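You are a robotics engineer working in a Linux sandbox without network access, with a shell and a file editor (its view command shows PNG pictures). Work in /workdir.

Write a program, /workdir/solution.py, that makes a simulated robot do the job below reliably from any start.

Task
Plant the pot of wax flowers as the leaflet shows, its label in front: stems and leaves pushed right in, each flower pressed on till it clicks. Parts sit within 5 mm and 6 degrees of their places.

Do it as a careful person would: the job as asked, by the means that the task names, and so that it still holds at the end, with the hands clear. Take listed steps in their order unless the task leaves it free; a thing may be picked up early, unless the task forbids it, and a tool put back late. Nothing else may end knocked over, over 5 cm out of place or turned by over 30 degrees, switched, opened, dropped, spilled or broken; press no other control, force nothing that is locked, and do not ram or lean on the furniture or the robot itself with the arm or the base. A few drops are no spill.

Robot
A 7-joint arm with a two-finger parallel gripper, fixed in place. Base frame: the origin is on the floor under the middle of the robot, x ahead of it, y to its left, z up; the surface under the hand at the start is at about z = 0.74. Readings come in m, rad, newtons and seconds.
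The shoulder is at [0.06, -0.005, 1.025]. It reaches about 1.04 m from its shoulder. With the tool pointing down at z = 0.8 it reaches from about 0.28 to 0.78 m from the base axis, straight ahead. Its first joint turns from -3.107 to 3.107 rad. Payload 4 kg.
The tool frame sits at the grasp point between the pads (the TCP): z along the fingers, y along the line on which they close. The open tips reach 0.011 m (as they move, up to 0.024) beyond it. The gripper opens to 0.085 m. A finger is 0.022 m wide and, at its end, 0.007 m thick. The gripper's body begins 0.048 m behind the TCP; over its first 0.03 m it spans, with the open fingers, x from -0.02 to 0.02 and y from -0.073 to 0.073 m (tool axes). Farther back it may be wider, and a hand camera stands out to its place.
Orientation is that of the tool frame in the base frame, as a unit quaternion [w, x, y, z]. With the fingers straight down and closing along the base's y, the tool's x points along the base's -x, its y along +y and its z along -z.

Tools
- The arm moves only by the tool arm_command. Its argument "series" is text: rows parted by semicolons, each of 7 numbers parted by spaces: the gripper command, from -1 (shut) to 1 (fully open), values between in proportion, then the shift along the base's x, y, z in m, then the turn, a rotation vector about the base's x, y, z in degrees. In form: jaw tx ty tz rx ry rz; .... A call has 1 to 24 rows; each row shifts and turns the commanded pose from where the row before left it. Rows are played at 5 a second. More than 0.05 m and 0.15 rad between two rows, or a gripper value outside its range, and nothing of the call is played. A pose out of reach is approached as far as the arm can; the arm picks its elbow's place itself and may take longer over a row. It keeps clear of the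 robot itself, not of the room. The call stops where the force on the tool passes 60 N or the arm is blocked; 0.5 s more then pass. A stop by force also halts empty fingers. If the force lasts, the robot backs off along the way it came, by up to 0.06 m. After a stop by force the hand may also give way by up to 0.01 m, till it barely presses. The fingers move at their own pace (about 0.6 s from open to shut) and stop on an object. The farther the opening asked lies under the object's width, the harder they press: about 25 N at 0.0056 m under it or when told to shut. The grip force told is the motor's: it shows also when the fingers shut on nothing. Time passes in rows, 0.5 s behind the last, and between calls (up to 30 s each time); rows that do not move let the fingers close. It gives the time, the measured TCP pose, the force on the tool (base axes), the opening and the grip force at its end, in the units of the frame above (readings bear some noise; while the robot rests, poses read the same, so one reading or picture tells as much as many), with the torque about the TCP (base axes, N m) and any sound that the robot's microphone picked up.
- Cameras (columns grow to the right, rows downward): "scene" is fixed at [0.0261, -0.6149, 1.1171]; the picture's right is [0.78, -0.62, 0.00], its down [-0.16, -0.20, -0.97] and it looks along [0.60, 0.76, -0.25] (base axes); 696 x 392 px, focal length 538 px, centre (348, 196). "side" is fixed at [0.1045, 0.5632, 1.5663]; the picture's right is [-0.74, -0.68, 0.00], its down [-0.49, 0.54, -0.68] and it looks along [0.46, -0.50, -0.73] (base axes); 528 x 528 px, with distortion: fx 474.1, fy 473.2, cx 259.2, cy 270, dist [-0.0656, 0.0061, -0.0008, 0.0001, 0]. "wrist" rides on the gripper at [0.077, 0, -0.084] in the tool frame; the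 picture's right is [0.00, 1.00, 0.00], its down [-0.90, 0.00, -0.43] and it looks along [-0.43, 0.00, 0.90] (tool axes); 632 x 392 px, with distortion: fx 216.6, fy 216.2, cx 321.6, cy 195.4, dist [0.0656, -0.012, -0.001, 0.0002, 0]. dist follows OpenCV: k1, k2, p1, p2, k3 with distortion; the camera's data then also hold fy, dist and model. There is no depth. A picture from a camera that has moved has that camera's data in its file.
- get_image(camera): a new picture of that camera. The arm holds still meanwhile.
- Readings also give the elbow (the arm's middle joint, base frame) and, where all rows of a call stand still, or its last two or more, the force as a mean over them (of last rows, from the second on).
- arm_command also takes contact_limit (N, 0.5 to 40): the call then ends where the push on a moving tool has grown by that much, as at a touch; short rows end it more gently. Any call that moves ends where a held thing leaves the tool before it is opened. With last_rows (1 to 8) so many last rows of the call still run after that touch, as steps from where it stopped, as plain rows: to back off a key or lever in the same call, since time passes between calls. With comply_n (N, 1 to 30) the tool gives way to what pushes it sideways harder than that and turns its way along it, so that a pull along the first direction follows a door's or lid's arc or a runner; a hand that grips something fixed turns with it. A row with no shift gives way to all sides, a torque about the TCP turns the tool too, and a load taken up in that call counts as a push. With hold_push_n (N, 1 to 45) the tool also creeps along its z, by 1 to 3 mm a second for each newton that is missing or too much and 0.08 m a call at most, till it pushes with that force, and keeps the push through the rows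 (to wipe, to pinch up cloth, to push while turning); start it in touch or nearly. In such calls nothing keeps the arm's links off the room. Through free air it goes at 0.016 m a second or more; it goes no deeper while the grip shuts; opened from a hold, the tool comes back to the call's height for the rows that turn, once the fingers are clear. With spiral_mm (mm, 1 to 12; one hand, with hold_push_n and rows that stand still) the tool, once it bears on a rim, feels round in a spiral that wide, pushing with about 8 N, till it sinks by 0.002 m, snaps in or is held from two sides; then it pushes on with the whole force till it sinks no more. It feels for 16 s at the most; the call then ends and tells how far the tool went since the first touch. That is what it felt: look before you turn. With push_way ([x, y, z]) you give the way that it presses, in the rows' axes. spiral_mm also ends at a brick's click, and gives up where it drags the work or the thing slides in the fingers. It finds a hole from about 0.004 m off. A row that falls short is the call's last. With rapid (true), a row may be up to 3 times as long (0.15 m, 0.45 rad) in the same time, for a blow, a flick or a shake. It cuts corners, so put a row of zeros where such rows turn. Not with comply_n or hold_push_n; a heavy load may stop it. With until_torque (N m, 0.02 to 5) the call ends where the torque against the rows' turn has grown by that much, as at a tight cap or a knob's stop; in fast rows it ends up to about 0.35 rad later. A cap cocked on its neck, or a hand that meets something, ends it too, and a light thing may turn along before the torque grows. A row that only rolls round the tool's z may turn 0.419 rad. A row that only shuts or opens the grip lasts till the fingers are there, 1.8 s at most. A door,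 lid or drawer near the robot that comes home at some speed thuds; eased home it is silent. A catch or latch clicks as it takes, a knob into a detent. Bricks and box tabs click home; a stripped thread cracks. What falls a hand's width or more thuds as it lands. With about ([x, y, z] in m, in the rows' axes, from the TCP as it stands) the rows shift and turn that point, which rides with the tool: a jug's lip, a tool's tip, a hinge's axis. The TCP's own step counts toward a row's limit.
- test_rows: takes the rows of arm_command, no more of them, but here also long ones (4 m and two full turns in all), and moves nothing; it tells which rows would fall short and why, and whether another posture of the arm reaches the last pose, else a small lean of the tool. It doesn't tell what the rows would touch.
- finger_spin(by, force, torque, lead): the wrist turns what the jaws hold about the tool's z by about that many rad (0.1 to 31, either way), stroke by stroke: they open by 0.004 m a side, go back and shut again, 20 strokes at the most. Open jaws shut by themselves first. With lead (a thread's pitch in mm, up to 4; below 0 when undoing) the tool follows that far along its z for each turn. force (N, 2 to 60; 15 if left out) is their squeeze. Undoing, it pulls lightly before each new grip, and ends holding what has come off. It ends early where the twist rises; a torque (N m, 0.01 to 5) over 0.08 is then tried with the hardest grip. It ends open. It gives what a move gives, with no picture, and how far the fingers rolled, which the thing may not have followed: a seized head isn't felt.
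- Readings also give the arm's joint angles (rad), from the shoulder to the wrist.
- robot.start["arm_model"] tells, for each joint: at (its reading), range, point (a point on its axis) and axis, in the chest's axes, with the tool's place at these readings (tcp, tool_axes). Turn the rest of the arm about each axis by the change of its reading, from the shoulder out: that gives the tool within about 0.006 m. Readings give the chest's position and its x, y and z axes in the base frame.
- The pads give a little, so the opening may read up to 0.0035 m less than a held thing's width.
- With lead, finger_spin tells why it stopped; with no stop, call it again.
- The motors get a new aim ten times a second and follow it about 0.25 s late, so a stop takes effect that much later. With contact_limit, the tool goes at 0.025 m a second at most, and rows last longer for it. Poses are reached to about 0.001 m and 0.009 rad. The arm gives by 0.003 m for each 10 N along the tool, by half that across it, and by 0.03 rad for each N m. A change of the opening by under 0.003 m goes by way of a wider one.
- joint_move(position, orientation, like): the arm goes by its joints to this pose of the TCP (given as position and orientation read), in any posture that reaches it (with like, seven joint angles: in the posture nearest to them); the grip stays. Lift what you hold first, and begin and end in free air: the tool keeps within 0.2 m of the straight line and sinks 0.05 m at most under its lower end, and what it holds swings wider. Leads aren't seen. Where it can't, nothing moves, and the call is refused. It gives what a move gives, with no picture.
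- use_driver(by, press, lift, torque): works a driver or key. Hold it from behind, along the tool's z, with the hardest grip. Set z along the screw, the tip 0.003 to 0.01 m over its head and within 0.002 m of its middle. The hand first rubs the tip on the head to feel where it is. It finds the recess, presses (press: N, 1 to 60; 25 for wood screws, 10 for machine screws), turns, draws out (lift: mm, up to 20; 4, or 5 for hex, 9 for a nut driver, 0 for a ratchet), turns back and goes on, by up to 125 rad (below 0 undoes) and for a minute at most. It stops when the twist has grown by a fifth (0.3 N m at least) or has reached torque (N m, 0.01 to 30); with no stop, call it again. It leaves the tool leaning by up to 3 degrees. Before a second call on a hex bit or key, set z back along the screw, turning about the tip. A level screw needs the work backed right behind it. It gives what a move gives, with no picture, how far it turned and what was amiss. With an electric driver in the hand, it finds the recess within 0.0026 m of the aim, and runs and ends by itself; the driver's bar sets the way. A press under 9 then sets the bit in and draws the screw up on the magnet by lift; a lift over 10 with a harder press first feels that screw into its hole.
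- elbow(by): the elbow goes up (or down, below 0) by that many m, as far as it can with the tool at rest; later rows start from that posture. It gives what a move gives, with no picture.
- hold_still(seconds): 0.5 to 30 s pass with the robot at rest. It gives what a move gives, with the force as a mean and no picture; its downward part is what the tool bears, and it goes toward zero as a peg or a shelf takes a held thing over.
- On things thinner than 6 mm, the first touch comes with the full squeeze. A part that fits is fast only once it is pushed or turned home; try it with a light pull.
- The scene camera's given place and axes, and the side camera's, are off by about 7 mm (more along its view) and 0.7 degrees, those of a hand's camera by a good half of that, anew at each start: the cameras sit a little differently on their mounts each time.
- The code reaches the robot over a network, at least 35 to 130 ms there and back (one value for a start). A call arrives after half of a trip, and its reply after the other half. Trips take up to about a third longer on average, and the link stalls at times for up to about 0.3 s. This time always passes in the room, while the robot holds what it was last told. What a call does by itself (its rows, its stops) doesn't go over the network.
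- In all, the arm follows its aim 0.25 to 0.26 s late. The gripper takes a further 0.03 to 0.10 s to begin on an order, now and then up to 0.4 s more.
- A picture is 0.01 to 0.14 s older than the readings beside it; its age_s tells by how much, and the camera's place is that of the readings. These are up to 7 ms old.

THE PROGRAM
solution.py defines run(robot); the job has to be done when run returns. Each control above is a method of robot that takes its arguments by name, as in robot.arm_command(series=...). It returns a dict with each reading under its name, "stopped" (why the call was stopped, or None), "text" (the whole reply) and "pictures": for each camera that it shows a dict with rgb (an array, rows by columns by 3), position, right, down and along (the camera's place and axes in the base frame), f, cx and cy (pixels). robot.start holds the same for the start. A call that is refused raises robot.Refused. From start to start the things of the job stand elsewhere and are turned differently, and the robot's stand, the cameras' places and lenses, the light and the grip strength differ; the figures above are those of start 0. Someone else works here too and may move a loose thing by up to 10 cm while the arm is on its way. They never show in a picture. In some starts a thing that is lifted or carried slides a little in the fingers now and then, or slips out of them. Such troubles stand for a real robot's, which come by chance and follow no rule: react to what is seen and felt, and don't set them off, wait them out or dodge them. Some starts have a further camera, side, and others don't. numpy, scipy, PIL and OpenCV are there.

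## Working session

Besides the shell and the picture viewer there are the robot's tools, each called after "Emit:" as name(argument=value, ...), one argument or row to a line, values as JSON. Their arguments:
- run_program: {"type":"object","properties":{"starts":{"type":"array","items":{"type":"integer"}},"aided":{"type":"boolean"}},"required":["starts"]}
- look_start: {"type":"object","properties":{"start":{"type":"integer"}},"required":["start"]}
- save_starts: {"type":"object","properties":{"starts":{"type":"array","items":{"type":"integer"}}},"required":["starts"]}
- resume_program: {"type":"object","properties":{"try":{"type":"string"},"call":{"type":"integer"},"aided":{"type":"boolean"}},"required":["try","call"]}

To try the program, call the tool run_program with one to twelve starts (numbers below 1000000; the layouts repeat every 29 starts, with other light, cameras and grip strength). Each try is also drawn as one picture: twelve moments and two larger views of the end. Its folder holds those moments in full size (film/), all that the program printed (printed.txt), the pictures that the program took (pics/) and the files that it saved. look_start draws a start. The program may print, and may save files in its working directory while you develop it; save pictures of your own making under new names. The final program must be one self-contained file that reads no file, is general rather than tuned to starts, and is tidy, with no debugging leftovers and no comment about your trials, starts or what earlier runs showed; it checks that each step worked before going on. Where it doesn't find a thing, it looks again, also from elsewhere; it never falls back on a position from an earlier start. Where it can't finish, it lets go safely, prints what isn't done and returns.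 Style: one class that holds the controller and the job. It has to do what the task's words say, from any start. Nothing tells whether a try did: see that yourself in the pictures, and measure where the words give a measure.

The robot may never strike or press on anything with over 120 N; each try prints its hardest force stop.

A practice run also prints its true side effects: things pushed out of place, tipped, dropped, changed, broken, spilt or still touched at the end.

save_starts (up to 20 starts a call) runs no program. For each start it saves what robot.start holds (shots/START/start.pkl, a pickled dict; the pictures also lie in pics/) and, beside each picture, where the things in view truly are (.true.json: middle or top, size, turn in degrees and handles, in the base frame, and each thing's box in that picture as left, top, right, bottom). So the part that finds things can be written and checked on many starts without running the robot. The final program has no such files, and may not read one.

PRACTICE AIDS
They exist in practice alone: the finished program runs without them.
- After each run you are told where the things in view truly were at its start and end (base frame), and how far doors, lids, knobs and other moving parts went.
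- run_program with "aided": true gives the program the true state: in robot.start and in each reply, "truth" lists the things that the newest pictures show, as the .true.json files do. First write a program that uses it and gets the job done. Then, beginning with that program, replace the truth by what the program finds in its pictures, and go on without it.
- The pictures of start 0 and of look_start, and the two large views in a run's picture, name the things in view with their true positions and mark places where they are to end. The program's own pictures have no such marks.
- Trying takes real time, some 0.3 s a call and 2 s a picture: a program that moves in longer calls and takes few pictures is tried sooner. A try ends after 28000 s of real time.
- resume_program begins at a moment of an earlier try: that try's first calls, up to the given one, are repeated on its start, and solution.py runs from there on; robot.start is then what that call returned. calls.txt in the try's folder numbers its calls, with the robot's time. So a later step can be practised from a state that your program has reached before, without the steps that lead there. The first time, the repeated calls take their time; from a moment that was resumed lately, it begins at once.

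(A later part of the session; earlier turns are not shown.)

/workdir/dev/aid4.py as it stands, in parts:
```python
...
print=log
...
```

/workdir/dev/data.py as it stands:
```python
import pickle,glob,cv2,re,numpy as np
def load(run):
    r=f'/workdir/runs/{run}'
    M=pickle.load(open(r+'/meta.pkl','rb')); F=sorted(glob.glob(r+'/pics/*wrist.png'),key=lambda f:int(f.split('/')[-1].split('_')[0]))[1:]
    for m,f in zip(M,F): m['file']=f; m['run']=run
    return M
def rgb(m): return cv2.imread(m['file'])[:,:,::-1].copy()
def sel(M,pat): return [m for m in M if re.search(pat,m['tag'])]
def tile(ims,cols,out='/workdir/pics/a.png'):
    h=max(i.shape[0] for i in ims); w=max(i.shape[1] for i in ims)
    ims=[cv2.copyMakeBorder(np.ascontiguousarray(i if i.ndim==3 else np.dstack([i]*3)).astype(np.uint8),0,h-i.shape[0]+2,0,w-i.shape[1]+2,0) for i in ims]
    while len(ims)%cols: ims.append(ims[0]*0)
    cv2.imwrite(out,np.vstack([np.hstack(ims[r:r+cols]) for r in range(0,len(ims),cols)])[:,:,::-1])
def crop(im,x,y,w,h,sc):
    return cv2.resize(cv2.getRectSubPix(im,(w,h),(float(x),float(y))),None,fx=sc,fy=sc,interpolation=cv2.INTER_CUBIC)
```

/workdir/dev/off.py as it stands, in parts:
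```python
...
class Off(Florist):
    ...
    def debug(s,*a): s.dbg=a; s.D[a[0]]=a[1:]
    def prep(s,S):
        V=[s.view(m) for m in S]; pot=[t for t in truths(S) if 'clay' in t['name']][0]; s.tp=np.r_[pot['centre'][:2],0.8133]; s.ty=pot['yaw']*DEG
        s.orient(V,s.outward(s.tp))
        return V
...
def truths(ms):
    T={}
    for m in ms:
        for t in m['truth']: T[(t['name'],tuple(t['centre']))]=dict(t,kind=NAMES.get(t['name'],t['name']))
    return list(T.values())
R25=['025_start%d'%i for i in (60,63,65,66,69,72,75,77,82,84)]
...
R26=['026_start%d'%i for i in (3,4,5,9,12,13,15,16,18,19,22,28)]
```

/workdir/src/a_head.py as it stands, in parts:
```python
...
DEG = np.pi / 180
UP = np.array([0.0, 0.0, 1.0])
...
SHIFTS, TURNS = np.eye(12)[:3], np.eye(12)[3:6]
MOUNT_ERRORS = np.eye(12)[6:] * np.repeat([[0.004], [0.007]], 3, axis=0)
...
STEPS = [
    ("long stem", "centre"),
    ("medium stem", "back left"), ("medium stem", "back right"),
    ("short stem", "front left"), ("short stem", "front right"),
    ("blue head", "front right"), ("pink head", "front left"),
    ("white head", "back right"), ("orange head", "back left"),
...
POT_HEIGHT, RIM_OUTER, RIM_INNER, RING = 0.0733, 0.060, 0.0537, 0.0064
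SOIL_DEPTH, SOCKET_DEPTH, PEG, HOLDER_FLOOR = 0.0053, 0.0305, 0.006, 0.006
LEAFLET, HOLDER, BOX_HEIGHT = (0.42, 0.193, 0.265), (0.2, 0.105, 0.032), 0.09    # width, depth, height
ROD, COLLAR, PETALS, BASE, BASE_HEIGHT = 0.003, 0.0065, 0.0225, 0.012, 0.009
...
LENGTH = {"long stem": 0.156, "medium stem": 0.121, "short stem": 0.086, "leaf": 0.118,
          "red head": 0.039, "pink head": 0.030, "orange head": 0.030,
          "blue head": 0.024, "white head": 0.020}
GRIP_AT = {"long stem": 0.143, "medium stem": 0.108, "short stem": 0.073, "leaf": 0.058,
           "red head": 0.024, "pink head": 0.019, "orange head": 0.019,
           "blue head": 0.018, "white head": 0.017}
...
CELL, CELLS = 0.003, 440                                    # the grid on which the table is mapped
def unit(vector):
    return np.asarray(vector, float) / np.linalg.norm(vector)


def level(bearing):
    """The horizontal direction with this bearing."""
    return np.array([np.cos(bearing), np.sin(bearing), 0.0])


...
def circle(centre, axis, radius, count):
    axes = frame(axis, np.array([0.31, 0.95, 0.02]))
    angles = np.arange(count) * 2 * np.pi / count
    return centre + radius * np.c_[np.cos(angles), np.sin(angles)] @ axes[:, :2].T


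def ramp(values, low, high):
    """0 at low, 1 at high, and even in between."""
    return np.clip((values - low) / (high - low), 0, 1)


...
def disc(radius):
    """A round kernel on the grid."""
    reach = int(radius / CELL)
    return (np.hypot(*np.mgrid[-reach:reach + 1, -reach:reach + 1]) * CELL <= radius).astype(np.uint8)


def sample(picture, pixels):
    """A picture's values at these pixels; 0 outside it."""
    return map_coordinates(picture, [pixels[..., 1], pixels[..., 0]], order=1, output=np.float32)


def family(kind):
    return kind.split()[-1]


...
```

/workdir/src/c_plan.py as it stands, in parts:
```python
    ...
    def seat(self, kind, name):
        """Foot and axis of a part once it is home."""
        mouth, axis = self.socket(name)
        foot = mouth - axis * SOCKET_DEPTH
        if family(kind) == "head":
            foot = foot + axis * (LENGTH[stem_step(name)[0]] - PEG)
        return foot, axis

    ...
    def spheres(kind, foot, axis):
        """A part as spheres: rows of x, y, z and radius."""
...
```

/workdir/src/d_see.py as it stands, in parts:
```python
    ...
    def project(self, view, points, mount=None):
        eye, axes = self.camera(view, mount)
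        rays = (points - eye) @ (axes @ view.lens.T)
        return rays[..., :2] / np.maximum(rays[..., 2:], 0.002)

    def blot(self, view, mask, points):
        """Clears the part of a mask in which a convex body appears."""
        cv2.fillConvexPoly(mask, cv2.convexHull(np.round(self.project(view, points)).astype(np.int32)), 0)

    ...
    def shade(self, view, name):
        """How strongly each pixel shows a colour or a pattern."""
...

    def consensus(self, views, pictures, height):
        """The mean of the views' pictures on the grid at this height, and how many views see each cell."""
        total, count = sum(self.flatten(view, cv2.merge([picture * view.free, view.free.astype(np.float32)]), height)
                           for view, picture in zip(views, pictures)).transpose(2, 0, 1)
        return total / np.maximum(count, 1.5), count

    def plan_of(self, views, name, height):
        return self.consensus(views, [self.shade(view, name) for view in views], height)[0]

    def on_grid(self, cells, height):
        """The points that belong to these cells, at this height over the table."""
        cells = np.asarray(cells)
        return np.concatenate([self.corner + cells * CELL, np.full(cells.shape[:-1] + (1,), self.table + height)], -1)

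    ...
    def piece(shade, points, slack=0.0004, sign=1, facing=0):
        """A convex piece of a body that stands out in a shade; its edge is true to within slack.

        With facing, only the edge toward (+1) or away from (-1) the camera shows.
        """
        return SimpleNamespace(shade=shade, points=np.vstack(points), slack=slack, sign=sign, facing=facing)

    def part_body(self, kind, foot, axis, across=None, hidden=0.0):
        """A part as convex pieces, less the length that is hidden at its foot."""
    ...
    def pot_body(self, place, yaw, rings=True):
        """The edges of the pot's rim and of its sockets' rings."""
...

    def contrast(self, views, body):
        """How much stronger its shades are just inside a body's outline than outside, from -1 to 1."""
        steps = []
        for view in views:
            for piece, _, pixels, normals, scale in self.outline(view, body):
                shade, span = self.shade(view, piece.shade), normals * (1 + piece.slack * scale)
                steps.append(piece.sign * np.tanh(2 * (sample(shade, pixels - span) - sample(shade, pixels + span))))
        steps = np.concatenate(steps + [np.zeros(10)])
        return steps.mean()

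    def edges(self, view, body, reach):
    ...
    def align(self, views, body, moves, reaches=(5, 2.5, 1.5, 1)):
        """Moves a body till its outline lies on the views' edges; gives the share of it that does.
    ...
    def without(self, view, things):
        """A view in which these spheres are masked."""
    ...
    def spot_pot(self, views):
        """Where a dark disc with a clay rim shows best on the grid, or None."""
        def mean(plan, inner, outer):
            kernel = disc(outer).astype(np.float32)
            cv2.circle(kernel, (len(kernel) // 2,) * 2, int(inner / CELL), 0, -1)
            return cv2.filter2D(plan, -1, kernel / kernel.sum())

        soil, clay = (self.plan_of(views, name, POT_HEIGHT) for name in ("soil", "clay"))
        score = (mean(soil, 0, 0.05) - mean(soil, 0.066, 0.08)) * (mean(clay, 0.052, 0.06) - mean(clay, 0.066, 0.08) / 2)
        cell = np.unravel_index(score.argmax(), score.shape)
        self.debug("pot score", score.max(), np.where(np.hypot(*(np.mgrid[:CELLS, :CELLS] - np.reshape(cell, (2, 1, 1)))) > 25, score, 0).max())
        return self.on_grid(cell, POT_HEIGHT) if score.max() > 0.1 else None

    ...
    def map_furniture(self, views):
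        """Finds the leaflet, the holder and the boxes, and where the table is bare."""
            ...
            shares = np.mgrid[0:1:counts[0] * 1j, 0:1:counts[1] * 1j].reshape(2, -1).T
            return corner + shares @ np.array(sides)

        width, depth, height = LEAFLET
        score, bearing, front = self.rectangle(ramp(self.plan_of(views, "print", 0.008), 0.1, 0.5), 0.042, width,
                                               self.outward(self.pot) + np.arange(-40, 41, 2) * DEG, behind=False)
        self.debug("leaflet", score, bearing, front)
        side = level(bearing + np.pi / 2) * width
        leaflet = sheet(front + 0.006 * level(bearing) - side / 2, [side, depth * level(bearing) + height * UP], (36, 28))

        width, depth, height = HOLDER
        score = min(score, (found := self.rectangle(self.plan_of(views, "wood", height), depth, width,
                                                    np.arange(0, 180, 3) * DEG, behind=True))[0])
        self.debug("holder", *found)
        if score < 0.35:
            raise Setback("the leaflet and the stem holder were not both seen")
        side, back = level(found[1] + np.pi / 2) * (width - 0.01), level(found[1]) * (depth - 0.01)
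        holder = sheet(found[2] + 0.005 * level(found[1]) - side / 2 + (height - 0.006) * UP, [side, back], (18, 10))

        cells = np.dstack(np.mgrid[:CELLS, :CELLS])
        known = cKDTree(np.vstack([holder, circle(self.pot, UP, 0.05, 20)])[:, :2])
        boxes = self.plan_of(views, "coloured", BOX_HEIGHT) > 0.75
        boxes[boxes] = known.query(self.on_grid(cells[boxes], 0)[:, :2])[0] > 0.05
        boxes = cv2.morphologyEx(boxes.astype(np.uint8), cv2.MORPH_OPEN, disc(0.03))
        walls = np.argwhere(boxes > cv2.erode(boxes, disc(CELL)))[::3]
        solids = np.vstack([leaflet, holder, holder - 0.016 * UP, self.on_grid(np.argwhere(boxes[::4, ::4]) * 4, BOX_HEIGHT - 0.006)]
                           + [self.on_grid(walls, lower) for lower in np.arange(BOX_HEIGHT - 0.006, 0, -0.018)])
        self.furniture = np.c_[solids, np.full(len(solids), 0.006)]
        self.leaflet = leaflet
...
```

View /workdir/pics/a.png

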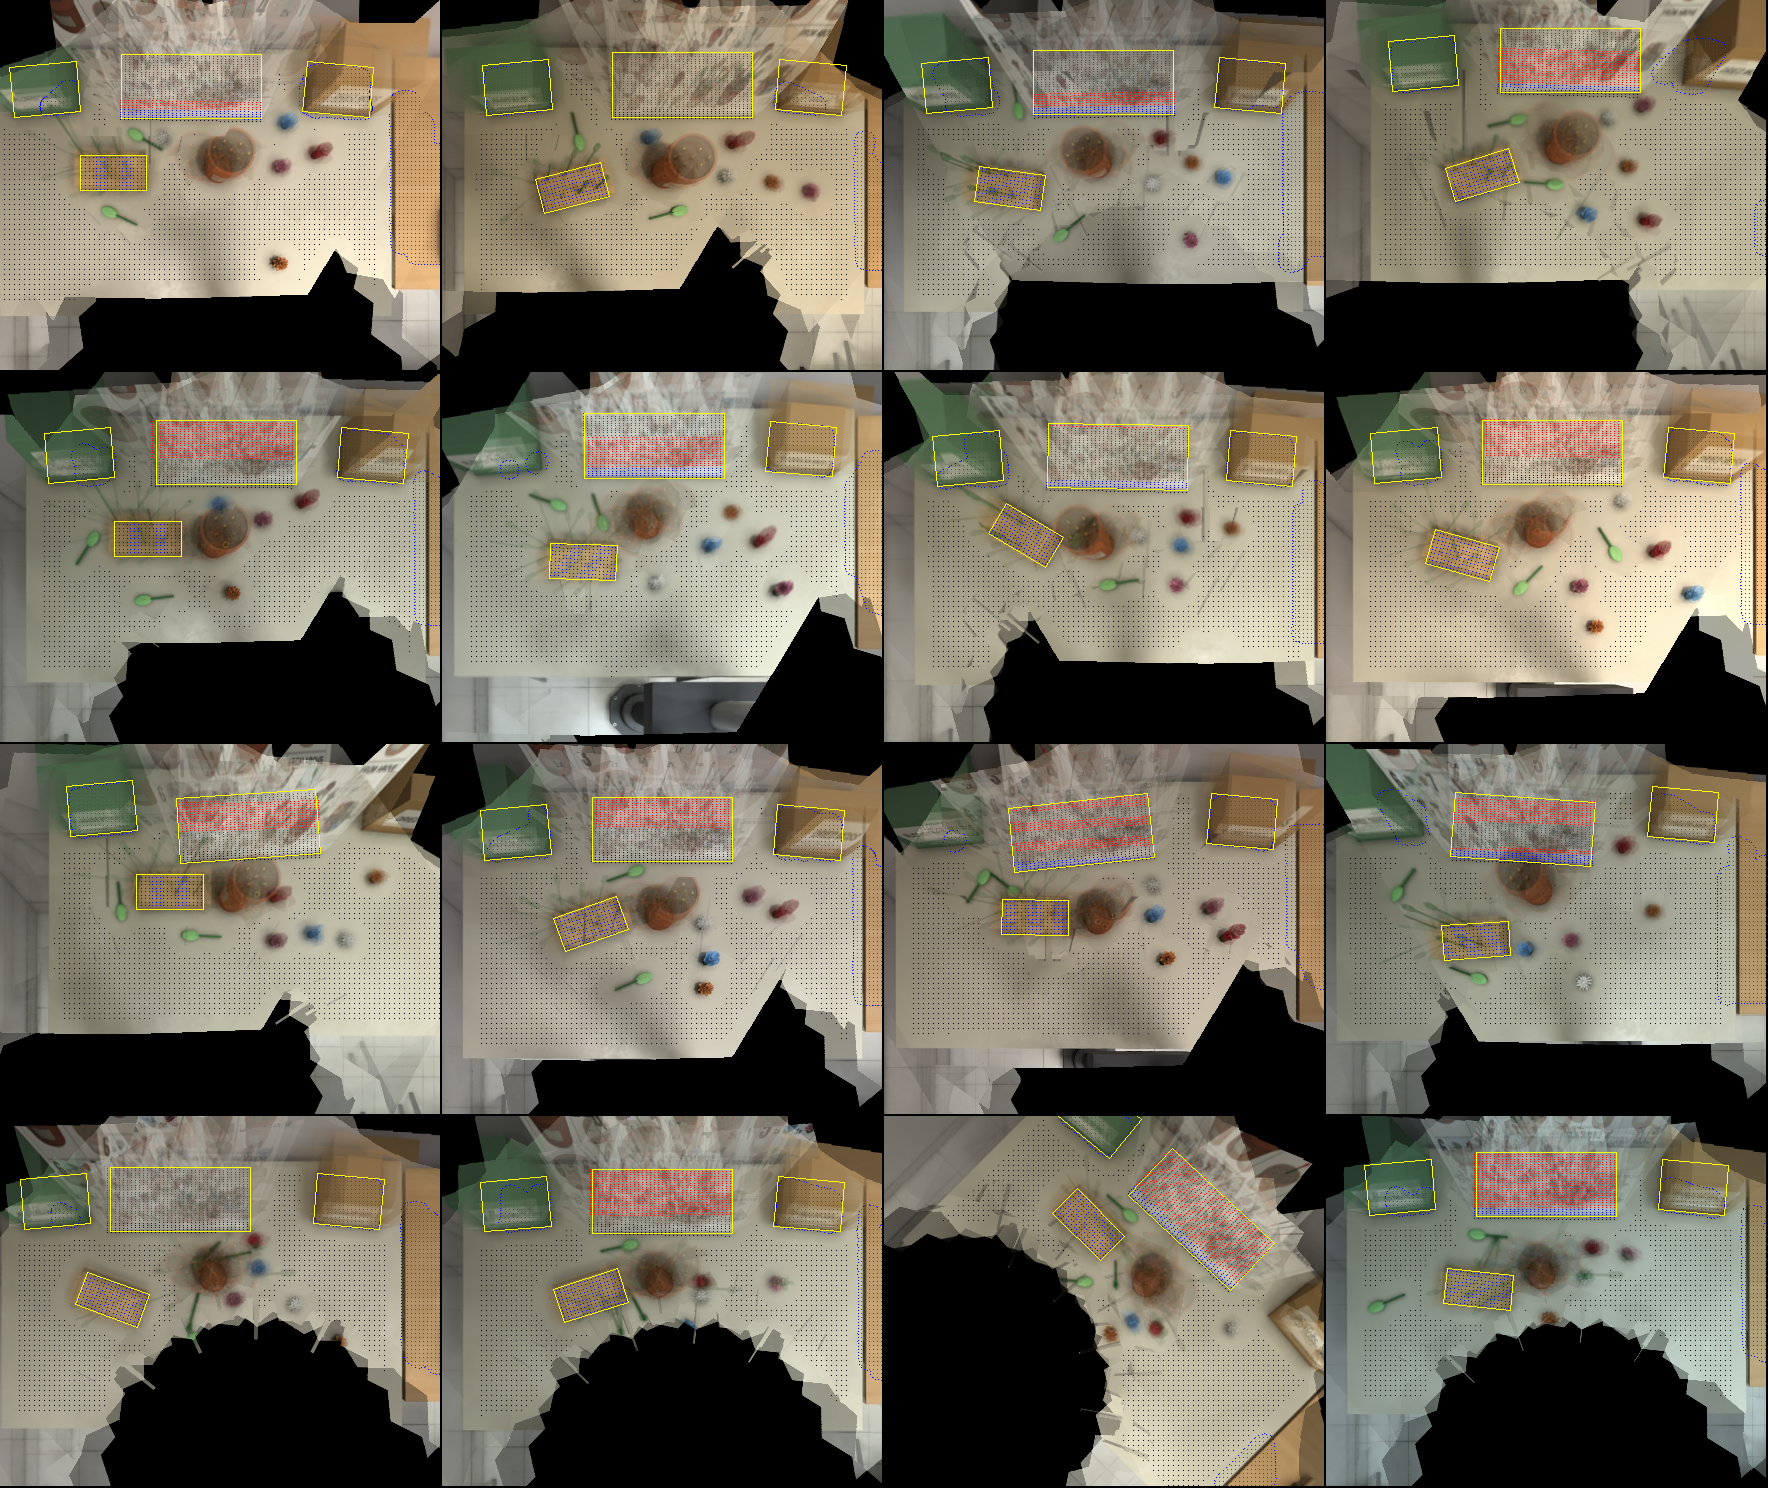

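```bash
cd /workdir; python3 - <<'E'
s=open('/workdir/src/d_see.py').read()
s=s.replace('''    def consensus(self, views, pictures, height):
        """The mean of the views' pictures on the grid at this height, and how many views see each cell."""
''','''    def consensus(self, views, pictures, height, quorum=1.5):
        """The mean of the views' pictures on the grid at this height; less where few views see it."""
''').replace('''        return total / np.maximum(count, 1.5), count

    def plan_of(self, views, name, height):
        return self.consensus(views, [self.shade(view, name) for view in views], height)[0]
''','''        return total / np.maximum(count, quorum)

    def plan_of(self, views, name, height, quorum=1.5):
        return self.consensus(views, [self.shade(view, name) for view in views], height, quorum)
''')
s=s.replace("front + 0.006 * level(bearing) - side / 2","front + 0.014 * level(bearing) - side / 2")
a=s.index("        cells = np.dstack(np.mgrid[:CELLS, :CELLS])\n        known")
s=s[:a]+'''        table = self.plan_of(views, "table", 0)
        boxes = (self.plan_of(views, "coloured", BOX_HEIGHT, quorum=0.5) > 0.7) & (table < 0.6)
        known = cKDTree(np.vstack([holder, circle(self.pot, UP, 0.05, 20)])[:, :2])
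        boxes[boxes] = known.query(self.on_grid(np.argwhere(boxes), 0)[:, :2])[0] > 0.06
        boxes = cv2.morphologyEx(boxes.astype(np.uint8), cv2.MORPH_OPEN, disc(0.02))
        boxes = cv2.morphologyEx(cv2.morphologyEx(boxes, cv2.MORPH_CLOSE, disc(0.02)), cv2.MORPH_OPEN, disc(0.035))
        walls = np.argwhere(boxes > cv2.erode(boxes, disc(CELL)))[::3]
        solids = np.vstack([leaflet, holder, holder - 0.016 * UP,
                            self.on_grid(np.argwhere(boxes[::4, ::4]) * 4, BOX_HEIGHT - 0.006)]
                           + [self.on_grid(walls, lower) for lower in np.arange(BOX_HEIGHT - 0.006, 0, -0.018)])
        self.furniture = np.c_[solids, np.full(len(solids), 0.006)]
        self.leaflet, self.holder = leaflet, holder
        self.bare = self.on_grid(np.argwhere(cv2.erode((table > 0.6).astype(np.uint8), disc(0.045))[::5, ::5]) * 5, 0)
        self.boxes = boxes

    def over_holder(self, point):
        return np.linalg.norm(self.holder[:, :2] - point[:2], axis=1).min() < 0.01

    def body_of(self, part):
        """A loose part's body, less what is inside the holder."""
        sunk = self.table + HOLDER[2] - part.foot[2] if part.axis[2] > 0.95 and self.over_holder(part.foot) else 0.0
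        return self.part_body(part.kind, part.foot, part.axis, hidden=max(sunk, 0.0))

    def clear_of(self, views, part):
        """The views with all masked that could hide a loose part or be taken for it."""
        things = [self.spheres(other.kind, other.foot, other.axis) for other in self.loose if other is not part]
        things += [self.spheres(step[0], *self.seat(*step)) for step in self.planted]
        views = [self.without(view, np.vstack(things + [np.empty((0, 4))])) for view in views]
        if max(part.foot[2], part.foot[2] + part.axis[2] * LENGTH[part.kind]) < self.pot[2] - 0.02:
            for view in views:
                self.blot(view, view.free, self.pot_hull())
        return views

    def pot_hull(self):
        return np.vstack([circle(self.pot - UP * depth, UP, radius, 24)
                          for depth, radius in ((0, 0.062), (0.016, 0.062), (POT_HEIGHT, 0.046))])

    def refine(self, part, views, doubt=0.003):
        """Fits a loose part to views; a steady one keeps to its rest. Gives the share of its outline seen."""
        body = self.body_of(part)
        middle = part.axis * LENGTH[part.kind] / 2
        turns = [body.axes[:, 0], body.axes[:, 1]]
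        if not part.steady:
            shifts, amount = SHIFTS, 0.15 if family(part.kind) == "head" else 0.08
        elif family(part.kind) == "head":
            shifts, turns, amount = SHIFTS[:2], [], 0.0
        else:
            shifts, turns, amount = (SHIFTS[:2], turns, 0.015) if part.axis[2] > 0.9 else (SHIFTS[:2], [UP], 0.04)
        support = self.align(views, body, [*shifts * doubt, *(amount * np.r_[np.cross(middle, way), way] for way in turns)])
        part.foot, part.axis = body.place, body.axes[:, 2]
        return support

    def come_to_rest(self, part):
        """Marks a part as steady if it stands or lies squarely, and puts it exactly so."""
        length, head = LENGTH[part.kind], family(part.kind) == "head"
        middle = part.foot + part.axis * length / 2
        floor = self.table + self.over_holder(part.foot) * (HOLDER[2] if head else HOLDER_FLOOR)
        if part.axis[2] > (0.9 if head else 0.98) and abs(middle[2] - length / 2 - floor) < 0.008:
            part.axis, part.steady = UP if head else part.axis, True
            part.foot = np.r_[(middle - part.axis * length / 2)[:2], floor]
        elif not head and abs(part.axis[2]) * length < 0.012 and middle[2] < self.table + 0.011:
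            part.axis = unit(unit(part.axis * [1, 1, 0]) + UP * (part.kind != "leaf") * (COLLAR - ROD) / length)
            part.foot, part.steady = np.r_[middle[:2], self.table + 0.005] - part.axis * length / 2, True

    def turn_head(self, part, views):
        """Finds which way a head points, by trying it all round about the middle of its petals."""
        middle = part.foot + part.axis * GRIP_AT[part.kind] * 0.9
        axes = [UP, -UP] + [way for tilt in range(25, 160, 22)
                            for way in circle(UP * np.cos(tilt * DEG), UP, np.sin(tilt * DEG), int(15 * np.sin(tilt * DEG)) + 2)]
        part.axis = max(axes, key=lambda axis: self.contrast(
            views, self.part_body(part.kind, middle - axis * GRIP_AT[part.kind] * 0.9, axis), 0.25))
        part.foot, part.steady = middle - part.axis * GRIP_AT[part.kind] * 0.9, False
        self.refine(part, views)

    def find_head(self, views, kind):
        """Adds the head of this kind to the loose parts, if the views show it."""
        views = [self.without(view, np.empty((0, 4))) for view in views]
        for view in views:
            wall = np.ones_like(view.free)
            self.blot(view, wall, self.pot_hull())
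            self.blot(view, wall, circle(self.pot, UP, RIM_INNER - 0.004, 24), 1)
            view.free &= wall
            self.blot(view, view.free, self.leaflet - 0.012 * UP)
        beside = 1 - cv2.dilate(self.boxes, disc(0.02))
        peaks = []
        for height in np.arange(0.018, 0.2, 0.012):
            plan = self.plan_of(views, kind, height, quorum=2)
            score = (ring_mean(plan, 0, 0.015) - ring_mean(plan, 0.027, 0.036)) * beside
            cell = np.unravel_index(score.argmax(), score.shape)
            peaks.append((score.max() - 0.5 * height, self.on_grid(cell, height)))
        score, middle = max(peaks, key=lambda peak: peak[0])
        part = SimpleNamespace(kind=kind, foot=middle - UP * GRIP_AT[kind] * 0.9, axis=UP, steady=False, views=[])
        views = self.clear_of(views, part)
        self.turn_head(part, views)
        self.come_to_rest(part)
        support = self.refine(part, views)
        self.debug(kind, score, support)
        if score > 0.25 and support > 0.3:
            self.loose.append(part)

    def longest_line(self, points, random):
        """The two ends of the longest unbroken straight run among points."""
        best, ends = 0.0, None
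        for first in points[random.integers(len(points), size=250)]:
            rays = points - first
            reach = np.linalg.norm(rays, axis=1)
            rays, reach = rays[reach < 0.16], reach[reach < 0.16]
            if not (reach > 0.035).any():
                continue
            way = unit(random.choice(rays[reach > 0.035]))
            along = rays @ way
            along = np.sort(along[reach ** 2 - along ** 2 < 0.0035 ** 2])
            run = max(np.split(along, np.flatnonzero(np.diff(along) > 0.014) + 1), key=np.ptp)
            score = len(np.unique(run // 0.004)) + 0.01 * len(run)
            if score > best:
                best, ends = score, first + np.outer(run[[0, -1]], way)
        return ends if best > 9 else None

    def find_rods(self, views, kinds):
        """Adds those of these stems and leaves to the loose parts that the views show."""
        greens = [cv2.morphologyEx(ramp(self.shade(view, "green"), 0.15, 0.4), cv2.MORPH_TOPHAT, np.ones((31, 31)))
                  for view in views]
        points = np.vstack([self.on_grid(np.argwhere(self.consensus(views, greens, height, 2) > 0.55), height)
                            for height in np.arange(0.005, 0.21, 0.004)])
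        points = points[cKDTree(self.leaflet).query(points)[0] > 0.015]
        random, kinds = np.random.default_rng(0), list(kinds)
        for _ in range(20):
            if not kinds or not len(points):
                break
            masked = self.clear_of(views, SimpleNamespace(kind="leaf", foot=self.pot, axis=UP))
            seen = [sample(view.free, self.project(view, points)) for view in masked]
            votes = sum(share * sample(green, self.project(view, points)) for view, green, share in zip(views, greens, seen))
            points = points[votes > 0.55 * np.maximum(sum(seen), 2)]
            ends = self.longest_line(points, random) if len(points) else None
            if ends is None:
                break
            tries = []
            for kind, (low, top) in product(set(kinds), (ends, ends[::-1])):
                axis = unit(top - low)
                part = SimpleNamespace(kind=kind, foot=top - axis * LENGTH[kind], axis=axis, steady=False, views=[])
                clear = self.clear_of(views, part)
                self.refine(part, clear, 0.006)
                if min(part.foot[2], (part.foot + part.axis * LENGTH[kind])[2]) > self.table - 0.01:
                    self.come_to_rest(part)
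                    support = self.refine(part, clear)
                    tries.append((self.contrast(clear, self.body_of(part), 0.4), support, part))
            gain, support, part = max(tries, key=lambda one: one[0], default=(0, 0, None))
            self.debug("rod", ends, [(t[2].kind, round(float(t[0])), round(t[1], 2)) for t in tries])
            if gain > 20 and support > 0.5:
                self.loose.append(part)
                kinds.remove(part.kind)
            else:
                along = np.clip((points - ends[0]) @ unit(ends[1] - ends[0]), 0, np.linalg.norm(ends[1] - ends[0]))
                points = points[np.linalg.norm(points - ends[0] - np.outer(along, unit(ends[1] - ends[0])), axis=1) > 0.005]
'''
s=s.replace('''    def blot(self, view, mask, points):
        """Clears the part of a mask in which a convex body appears."""
        cv2.fillConvexPoly(mask, cv2.convexHull(np.round(self.project(view, points)).astype(np.int32)), 0)''','''    def blot(self, view, mask, points, value=0):
        """Paints over the part of a mask in which a convex body appears."""
        cv2.fillConvexPoly(mask, cv2.convexHull(np.round(self.project(view, points)).astype(np.int32)), value)''')
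s=s.replace('''    def contrast(self, views, body):
        """How much stronger its shades are just inside a body's outline than outside, from -1 to 1."""
        steps = []
''','''    def contrast(self, views, body, least=0.0):
        """Sums along a body's outline by how much the step in its shades (1 at most) exceeds least."""
        total = 0.0
''').replace('''                steps.append(piece.sign * np.tanh(2 * (sample(shade, pixels - span) - sample(shade, pixels + span))))
        steps = np.concatenate(steps + [np.zeros(10)])
        return steps.mean()
''','''                step = piece.sign * (sample(shade, pixels - span) - sample(shade, pixels + span))
                total += (np.tanh(2 * step) - least).sum()
        return total
''')
a=s.index("        def mean(plan, inner, outer):"); b=s.index("        soil, clay = (")
s=s[:a]+s[b:]
s=s.replace("score = (mean(soil, 0, 0.05) - mean(soil, 0.066, 0.08)) * (mean(clay, 0.052, 0.06) - mean(clay, 0.066, 0.08) / 2)","score = ((ring_mean(soil, 0, 0.05) - ring_mean(soil, 0.066, 0.08))\n                 * (ring_mean(clay, 0.052, 0.06) - ring_mean(clay, 0.066, 0.08) / 2))")
open('/workdir/src/d_see.py','w').write(s)
s=open('/workdir/src/a_head.py').read()
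s=s.replace('''def sample(''','''def ring_mean(plan, inner, outer):
    """For each cell of a plan, the mean over a ring around it."""
    kernel = disc(outer).astype(np.float32)
    cv2.circle(kernel, (len(kernel) // 2,) * 2, int(inner / CELL), 0, -1)
    return cv2.filter2D(plan, -1, kernel / kernel.sum())


def sample(''',1)
open('/workdir/src/a_head.py','w').write(s)
E
cat > dev/tp.py <<'E'
exec(open('dev/off.py').read())
from multiprocessing import Pool
cv2.setNumThreads(1)
def job(a):
    r,tag=a; t0=time.time(); M=load(r); S=sel(M,tag); s=Off(); V=s.prep(S); out=[]; dbg=[]
    s.debug=lambda *a:dbg.append(a)
    b=s.pot_body(s.spot_pot(V),0,False); a=s.align(V,b,[*SHIFTS*0.005,*MOUNT_ERRORS]); s.pot=b.place; s.pot_yaw=s.ty; s.planted=list(S[0]['planted'])
    s.map_furniture(V)
    for k in LENGTH:
        if 'head' in k: s.find_head(V,k)
    s.find_rods(V,[k for k,n in STEPS if 'head' not in k and (k,n) not in s.planted])
    T=[t for t in truths(S) if t['kind'] in LENGTH and not any(np.linalg.norm(t['centre']-s.seat(*st)[0]-s.seat(*st)[1]*LENGTH[st[0]]/2)<0.008 for st in s.planted)]
    E=[]; used=[]
    for t in T:
        L=[p for p in s.loose if p.kind==t['kind']]; c=lambda p:p.foot+p.axis*LENGTH[p.kind]/2
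        p=min(L,key=lambda p:np.linalg.norm(c(p)-t['centre']),default=None)
        if p is None or np.linalg.norm(c(p)-t['centre'])>0.012: out.append('MISS %s %s tilt %d'%(t['kind'],t['centre'],t['tilt'])); continue
        used.append(id(p)); e=np.linalg.norm(c(p)-t['centre'])*1000; dt=np.degrees(np.arccos(np.clip(p.axis[2],-1,1)))-t['tilt']; E.append(e)
        if e>3 or abs(dt)>8 or not p.steady and '026' in r: out.append('%s e %s tilt %d dt %.0f %s'%(t['kind'],((c(p)-t['centre'])*1000).round(),t['tilt'],dt,p.steady))
    for p in s.loose:
        if id(p) not in used: out.append('FALSE %s %s %s'%(p.kind,(p.foot+p.axis*LENGTH[p.kind]/2).round(3),p.axis.round(2)))
    hs=np.array([d[1:] for d in dbg if 'head' in d[0]])
    pickle.dump((dbg,s.loose),open('/tmp/dbg_%s.pkl'%r,'wb'))
    return '%s n %d/%d mean %.1f heads %s rods %d %.0fs | '%(r[4:],len(E),len(T),np.mean(E),hs.min(0).round(2),sum(d[0]=='rod' for d in dbg),time.time()-t0)+'; '.join(out)
if __name__=='__main__':
    J=([(r,'^survey') for r in R26] if 'a' in sys.argv[1] else [])+([(r,'resurvey') for r in R25] if 'b' in sys.argv[1] else [])
    for l in Pool(os.cpu_count()).imap(job,J): print(l)
E
nproc; OMP_NUM_THREADS=1 python3 -W ignore dev/tp.py ab
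```

```text
2
start3 n 5/12 mean 1.7 heads [0.95 0.59] rods 20 22s | MISS short stem [0.582, 0.345, 0.789] tilt 0; MISS short stem [0.582, 0.295, 0.789] tilt 0; MISS medium stem [0.638, 0.37, 0.806] tilt 0; MISS medium stem [0.638, 0.32, 0.806] tilt 0; MISS long stem [0.64, 0.421, 0.824] tilt 1; MISS leaf [0.706, 0.248, 0.745] tilt 90; MISS leaf [0.478, 0.326, 0.745] tilt 90
start4 n 5/12 mean 2.3 heads [0.86 0.52] rods 20 20s | MISS short stem [0.531, 0.177, 0.789] tilt 0; MISS short stem [0.544, 0.129, 0.789] tilt 0; MISS medium stem [0.578, 0.216, 0.806] tilt 0; MISS medium stem [0.591, 0.168, 0.806] tilt 0; MISS long stem [0.567, 0.265, 0.824] tilt 1; MISS leaf [0.481, -0.1, 0.745] tilt 90; MISS leaf [0.726, 0.172, 0.745] tilt 90; white head e [ 1. -3.  0.] tilt 0 dt 0 True; red head e [ 3. -2.  4.] tilt 0 dt 125 False; FALSE short stem [0.434 0.059 0.915] [-0.17  0.58  0.8 ]; FALSE leaf [ 0.467 -0.06   0.793] [ 0.24 -0.86 -0.44]
start5 n 5/12 mean 2.6 heads [0.81 0.43] rods 20 17s | MISS short stem [0.523, 0.395, 0.789] tilt 0; MISS short stem [0.517, 0.345, 0.789] tilt 0; MISS medium stem [0.582, 0.412, 0.806] tilt 0; MISS medium stem [0.575, 0.362, 0.806] tilt 0; MISS long stem [0.591, 0.462, 0.824] tilt 1; MISS leaf [0.432, 0.21, 0.745] tilt 90; MISS leaf [0.813, 0.368, 0.745] tilt 90; pink head e [-1.  0.  1.] tilt 0 dt 32 False; white head e [-2.  6.  4.] tilt 0 dt 24 False; FALSE short stem [0.403 0.103 0.918] [ 0.08 -0.56  0.82]; FALSE short stem [0.396 0.113 0.916] [-0.02 -0.55  0.84]; FALSE long stem [0.423 0.17  0.808] [-0.02  0.63 -0.78]
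start9 n 5/12 mean 1.2 heads [0.93 0.57] rods 20 20s | MISS short stem [0.547, 0.016, 0.789] tilt 0; MISS short stem [0.562, -0.032, 0.789] tilt 0; MISS medium stem [0.593, 0.057, 0.806] tilt 0; MISS medium stem [0.608, 0.009, 0.806] tilt 0; MISS long stem [0.58, 0.106, 0.824] tilt 1; MISS leaf [0.732, -0.05, 0.745] tilt 90; MISS leaf [0.547, -0.159, 0.745] tilt 90; red head e [ 2.  1. -1.] tilt 0 dt 36 False
start12 n 4/12 mean 2.4 heads [0.62 0.46] rods 20 24s | MISS short stem [0.582, 0.345, 0.789] tilt 0; MISS short stem [0.582, 0.295, 0.789] tilt 0; MISS medium stem [0.638, 0.37, 0.806] tilt 0; MISS medium stem [0.638, 0.32, 0.806] tilt 0; MISS long stem [0.64, 0.421, 0.824] tilt 1; MISS leaf [0.431, 0.324, 0.745] tilt 90; MISS leaf [0.582, 0.524, 0.745] tilt 90; MISS white head [0.434, -0.225, 0.75] tilt 0; red head e [ 4. -0.  3.] tilt 0 dt 121 False; FALSE white head [0.752 0.784 0.783] [-0.93  0.33  0.17]
start13 n 7/12 mean 3.3 heads [0.82 0.42] rods 20 19s | MISS short stem [0.493, 0.425, 0.789] tilt 0; MISS short stem [0.491, 0.375, 0.789] tilt 0; MISS medium stem [0.549, 0.448, 0.806] tilt 0; MISS medium stem [0.548, 0.398, 0.806] tilt 0; pink head e [-2.  0.  4.] tilt 0 dt 130 False; blue head e [3. 0. 0.] tilt 0 dt 0 True; MISS white head [0.451, 0.207, 0.75] tilt 0; red head e [ 7. -1.  0.] tilt 0 dt 113 False; FALSE white head [0.406 0.237 0.805] [-0.96 -0.09  0.27]
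start15 n 5/12 mean 2.6 heads [0.83 0.45] rods 20 19s | MISS short stem [0.606, 0.34, 0.789] tilt 0; MISS short stem [0.58, 0.297, 0.789] tilt 0; MISS medium stem [0.667, 0.333, 0.806] tilt 0; MISS medium stem [0.641, 0.29, 0.806] tilt 0; MISS long stem [0.694, 0.376, 0.824] tilt 1; MISS leaf [0.64, 0.154, 0.745] tilt 90; MISS leaf [0.485, 0.043, 0.745] tilt 90; orange head e [-0.  3.  0.] tilt 0 dt 0 True; white head e [-1. -4.  0.] tilt 0 dt 0 True; FALSE short stem [ 0.428 -0.048  0.914] [-0.1  -0.61  0.79]; FALSE medium stem [ 0.433 -0.024  0.9  ] [-0.2  -0.61  0.77]; FALSE long stem [ 0.465 -0.015  0.821] [-0.15 -0.7   0.7 ]
start16 n 5/12 mean 2.7 heads [0.9  0.51] rods 20 18s | MISS short stem [0.534, 0.389, 0.789] tilt 0; MISS short stem [0.52, 0.341, 0.789] tilt 0; MISS medium stem [0.594, 0.398, 0.806] tilt 0; MISS medium stem [0.581, 0.349, 0.806] tilt 0; MISS long stem [0.61, 0.446, 0.824] tilt 1; MISS leaf [0.592, -0.057, 0.745] tilt 90; MISS leaf [0.485, 0.184, 0.745] tilt 90; pink head e [ 0. -0.  2.] tilt 0 dt 79 False; orange head e [-1. -0.  1.] tilt 0 dt 75 False; white head e [ 2. -2.  0.] tilt 0 dt 0 True; red head e [-2. -6. -2.] tilt 0 dt 90 False; FALSE leaf [0.453 0.073 0.917] [-0.66  0.59  0.47]; FALSE long stem [0.408 0.227 0.887] [-0.6   0.44  0.66]
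start18 n 5/12 mean 2.8 heads [0.88 0.58] rods 20 18s | MISS short stem [0.632, -0.005, 0.789] tilt 0; MISS short stem [0.632, -0.055, 0.789] tilt 0; MISS medium stem [0.688, 0.02, 0.806] tilt 0; MISS medium stem [0.688, -0.03, 0.806] tilt 0; MISS long stem [0.69, 0.071, 0.824] tilt 1; MISS leaf [0.632, 0.145, 0.745] tilt 90; MISS leaf [0.528, -0.097, 0.745] tilt 90; white head e [-2. -3.  0.] tilt 0 dt 0 True; red head e [ 3.  1. -0.] tilt 0 dt 84 False; FALSE long stem [0.464 0.006 0.892] [-0.28  0.68  0.68]
start19 n 3/12 mean 4.9 heads [0.82 0.46] rods 20 17s | MISS short stem [0.558, 0.265, 0.789] tilt 0; MISS short stem [0.574, 0.217, 0.789] tilt 0; MISS medium stem [0.604, 0.306, 0.806] tilt 0; MISS medium stem [0.619, 0.259, 0.806] tilt 0; MISS long stem [0.589, 0.355, 0.824] tilt 1; MISS leaf [0.73, 0.169, 0.745] tilt 90; MISS leaf [0.408, 0.148, 0.745] tilt 90; blue head e [ 2. -6.  5.] tilt 0 dt 86 False; MISS orange head [0.386, -0.056, 0.755] tilt 0; MISS white head [0.578, -0.055, 0.75] tilt 0; red head e [-3. -2.  4.] tilt 0 dt 60 False; FALSE orange head [ 0.383 -0.045  0.765] [0.24 0.05 0.97]; FALSE white head [0.486 0.049 0.878] [-0.58  0.71 -0.41]; FALSE long stem [0.376 0.181 0.885] [-0.38  0.39  0.84]; FALSE short stem [0.364 0.184 0.915] [-0.3   0.41  0.86]
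start22 n 6/12 mean 1.8 heads [0.87 0.4 ] rods 20 20s | MISS short stem [0.543, 0.392, 0.789] tilt 0; MISS short stem [0.542, 0.342, 0.789] tilt 0; MISS medium stem [0.6, 0.416, 0.806] tilt 0; MISS medium stem [0.599, 0.366, 0.806] tilt 0; MISS leaf [0.665, 0.477, 0.745] tilt 90; orange head e [ 0. -1.  1.] tilt 0 dt 104 False; white head e [ 3. -6.  0.] tilt 0 dt 0 True; MISS red head [0.51, -0.172, 0.759] tilt 0; FALSE red head [ 0.458 -0.095  0.819] [ 0.89 -0.06  0.45]
start28 n 4/12 mean 2.0 heads [0.96 0.7 ] rods 20 24s | MISS short stem [0.503, 0.289, 0.789] tilt 0; MISS short stem [0.506, 0.239, 0.789] tilt 0; MISS medium stem [0.557, 0.317, 0.806] tilt 0; MISS medium stem [0.56, 0.268, 0.806] tilt 0; MISS long stem [0.556, 0.368, 0.824] tilt 1; MISS leaf [0.43, 0.309, 0.745] tilt 90; MISS leaf [0.697, 0.504, 0.745] tilt 90; MISS white head [0.404, -0.037, 0.75] tilt 0; FALSE white head [ 0.396 -0.055  0.804] [-0.15 -0.39  0.91]
start60 n 8/10 mean 1.8 heads [0.58 0.57] rods 20 15s | MISS short stem [0.512, 0.374, 0.789] tilt 0; orange head e [ 2.  1. -1.] tilt 57 dt 12 False; MISS white head [0.725, 0.077, 0.75] tilt 178; red head e [ 3.  2. -0.] tilt 71 dt 22 False; FALSE white head [ 0.789 -0.088  0.777] [-0.58 -0.5   0.64]
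start63 n 6/10 mean 1.7 heads [0.09 0.12] rods 20 16s | MISS short stem [0.59, 0.219, 0.783] tilt 0; MISS medium stem [0.575, 0.362, 0.806] tilt 0; MISS pink head [0.395, -0.15, 0.755] tilt 0; MISS white head [0.565, 0.017, 0.75] tilt 178; red head e [ 1.  2. -3.] tilt 72 dt 7 False
start65 n 7/10 mean 4.0 heads [0.34 0.52] rods 20 16s | MISS short stem [0.536, 0.172, 0.745] tilt 87; MISS medium stem [0.375, 0.105, 0.745] tilt 88; leaf e [-3.  3.  0.] tilt 90 dt 0 True; leaf e [-0.  3.  0.] tilt 90 dt 0 True; pink head e [1. 3. 0.] tilt 0 dt 0 True; MISS blue head [0.582, 0.046, 0.754] tilt 67; orange head e [-4.  1.  4.] tilt 157 dt -28 False; white head e [3. 3. 5.] tilt 47 dt -7 False; FALSE blue head [0.578 0.05  0.782] [ 0.02 -1.   -0.06]
start66 n 7/10 mean 3.9 heads [0.18 0.4 ] rods 20 15s | MISS short stem [0.533, 0.042, 0.745] tilt 87; MISS medium stem [0.598, 0.179, 0.806] tilt 0; medium stem e [3. 0. 0.] tilt 88 dt 0 True; leaf e [ 3. -0.  0.] tilt 90 dt 0 True; leaf e [-2. -3.  2.] tilt 89 dt -0 False; pink head e [ 2. -2. -0.] tilt 56 dt 10 False; MISS blue head [0.46, 0.058, 0.752] tilt 0; white head e [ 8. -1.  0.] tilt 0 dt 0 True
start69 n 8/10 mean 3.4 heads [-0.01  0.  ] rods 20 15s | MISS short stem [0.671, 0.26, 0.789] tilt 0; MISS blue head [0.466, -0.045, 0.752] tilt 0; white head e [ 3. -4.  6.] tilt 48 dt -10 False; red head e [ 5. -3. 10.] tilt 0 dt 74 False
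start72 n 9/10 mean 3.4 heads [0.62 0.42] rods 20 13s | MISS short stem [0.536, 0.189, 0.789] tilt 0; pink head e [-1.  4. 11.] tilt 58 dt 13 False; red head e [3. 4. 5.] tilt 0 dt 28 False
start75 n 5/10 mean 2.2 heads [0.35 0.41] rods 20 16s | MISS short stem [0.539, 0.439, 0.789] tilt 0; MISS medium stem [0.694, 0.069, 0.745] tilt 88; MISS medium stem [0.526, 0.185, 0.745] tilt 88; MISS leaf [0.696, 0.146, 0.745] tilt 90; MISS leaf [0.447, 0.144, 0.745] tilt 90; orange head e [3. 0. 1.] tilt 0 dt 71 False; white head e [-4.  0.  0.] tilt 0 dt 0 True; FALSE medium stem [0.512 0.19  0.745] [-0.97  0.25  0.03]
start77 n 6/10 mean 2.7 heads [0.26 0.26] rods 20 16s | MISS short stem [0.558, 0.265, 0.789] tilt 0; MISS leaf [0.408, 0.148, 0.745] tilt 90; blue head e [ 2. -7.  0.] tilt 66 dt 3 False; MISS orange head [0.386, -0.056, 0.755] tilt 0; MISS white head [0.578, -0.055, 0.75] tilt 0; FALSE orange head [ 0.791 -0.462  0.759] [-0.31 -0.95 -0.01]
start82 n 8/10 mean 1.8 heads [0.47 0.56] rods 20 16s | MISS medium stem [0.571, -0.402, 0.806] tilt 0; MISS leaf [0.365, -0.352, 0.745] tilt 90; white head e [-2. -3.  0.] tilt 0 dt 0 True
start84 n 7/10 mean 2.3 heads [0.63 0.54] rods 20 16s | MISS short stem [0.578, 0.208, 0.777] tilt 87; MISS medium stem [0.629, 0.236, 0.806] tilt 0; pink head e [ 1.  2. -3.] tilt 59 dt 5 False; MISS white head [0.64, -0.054, 0.75] tilt 178; FALSE white head [ 0.839 -0.422  0.781] [-0.98  0.19  0.01]
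```

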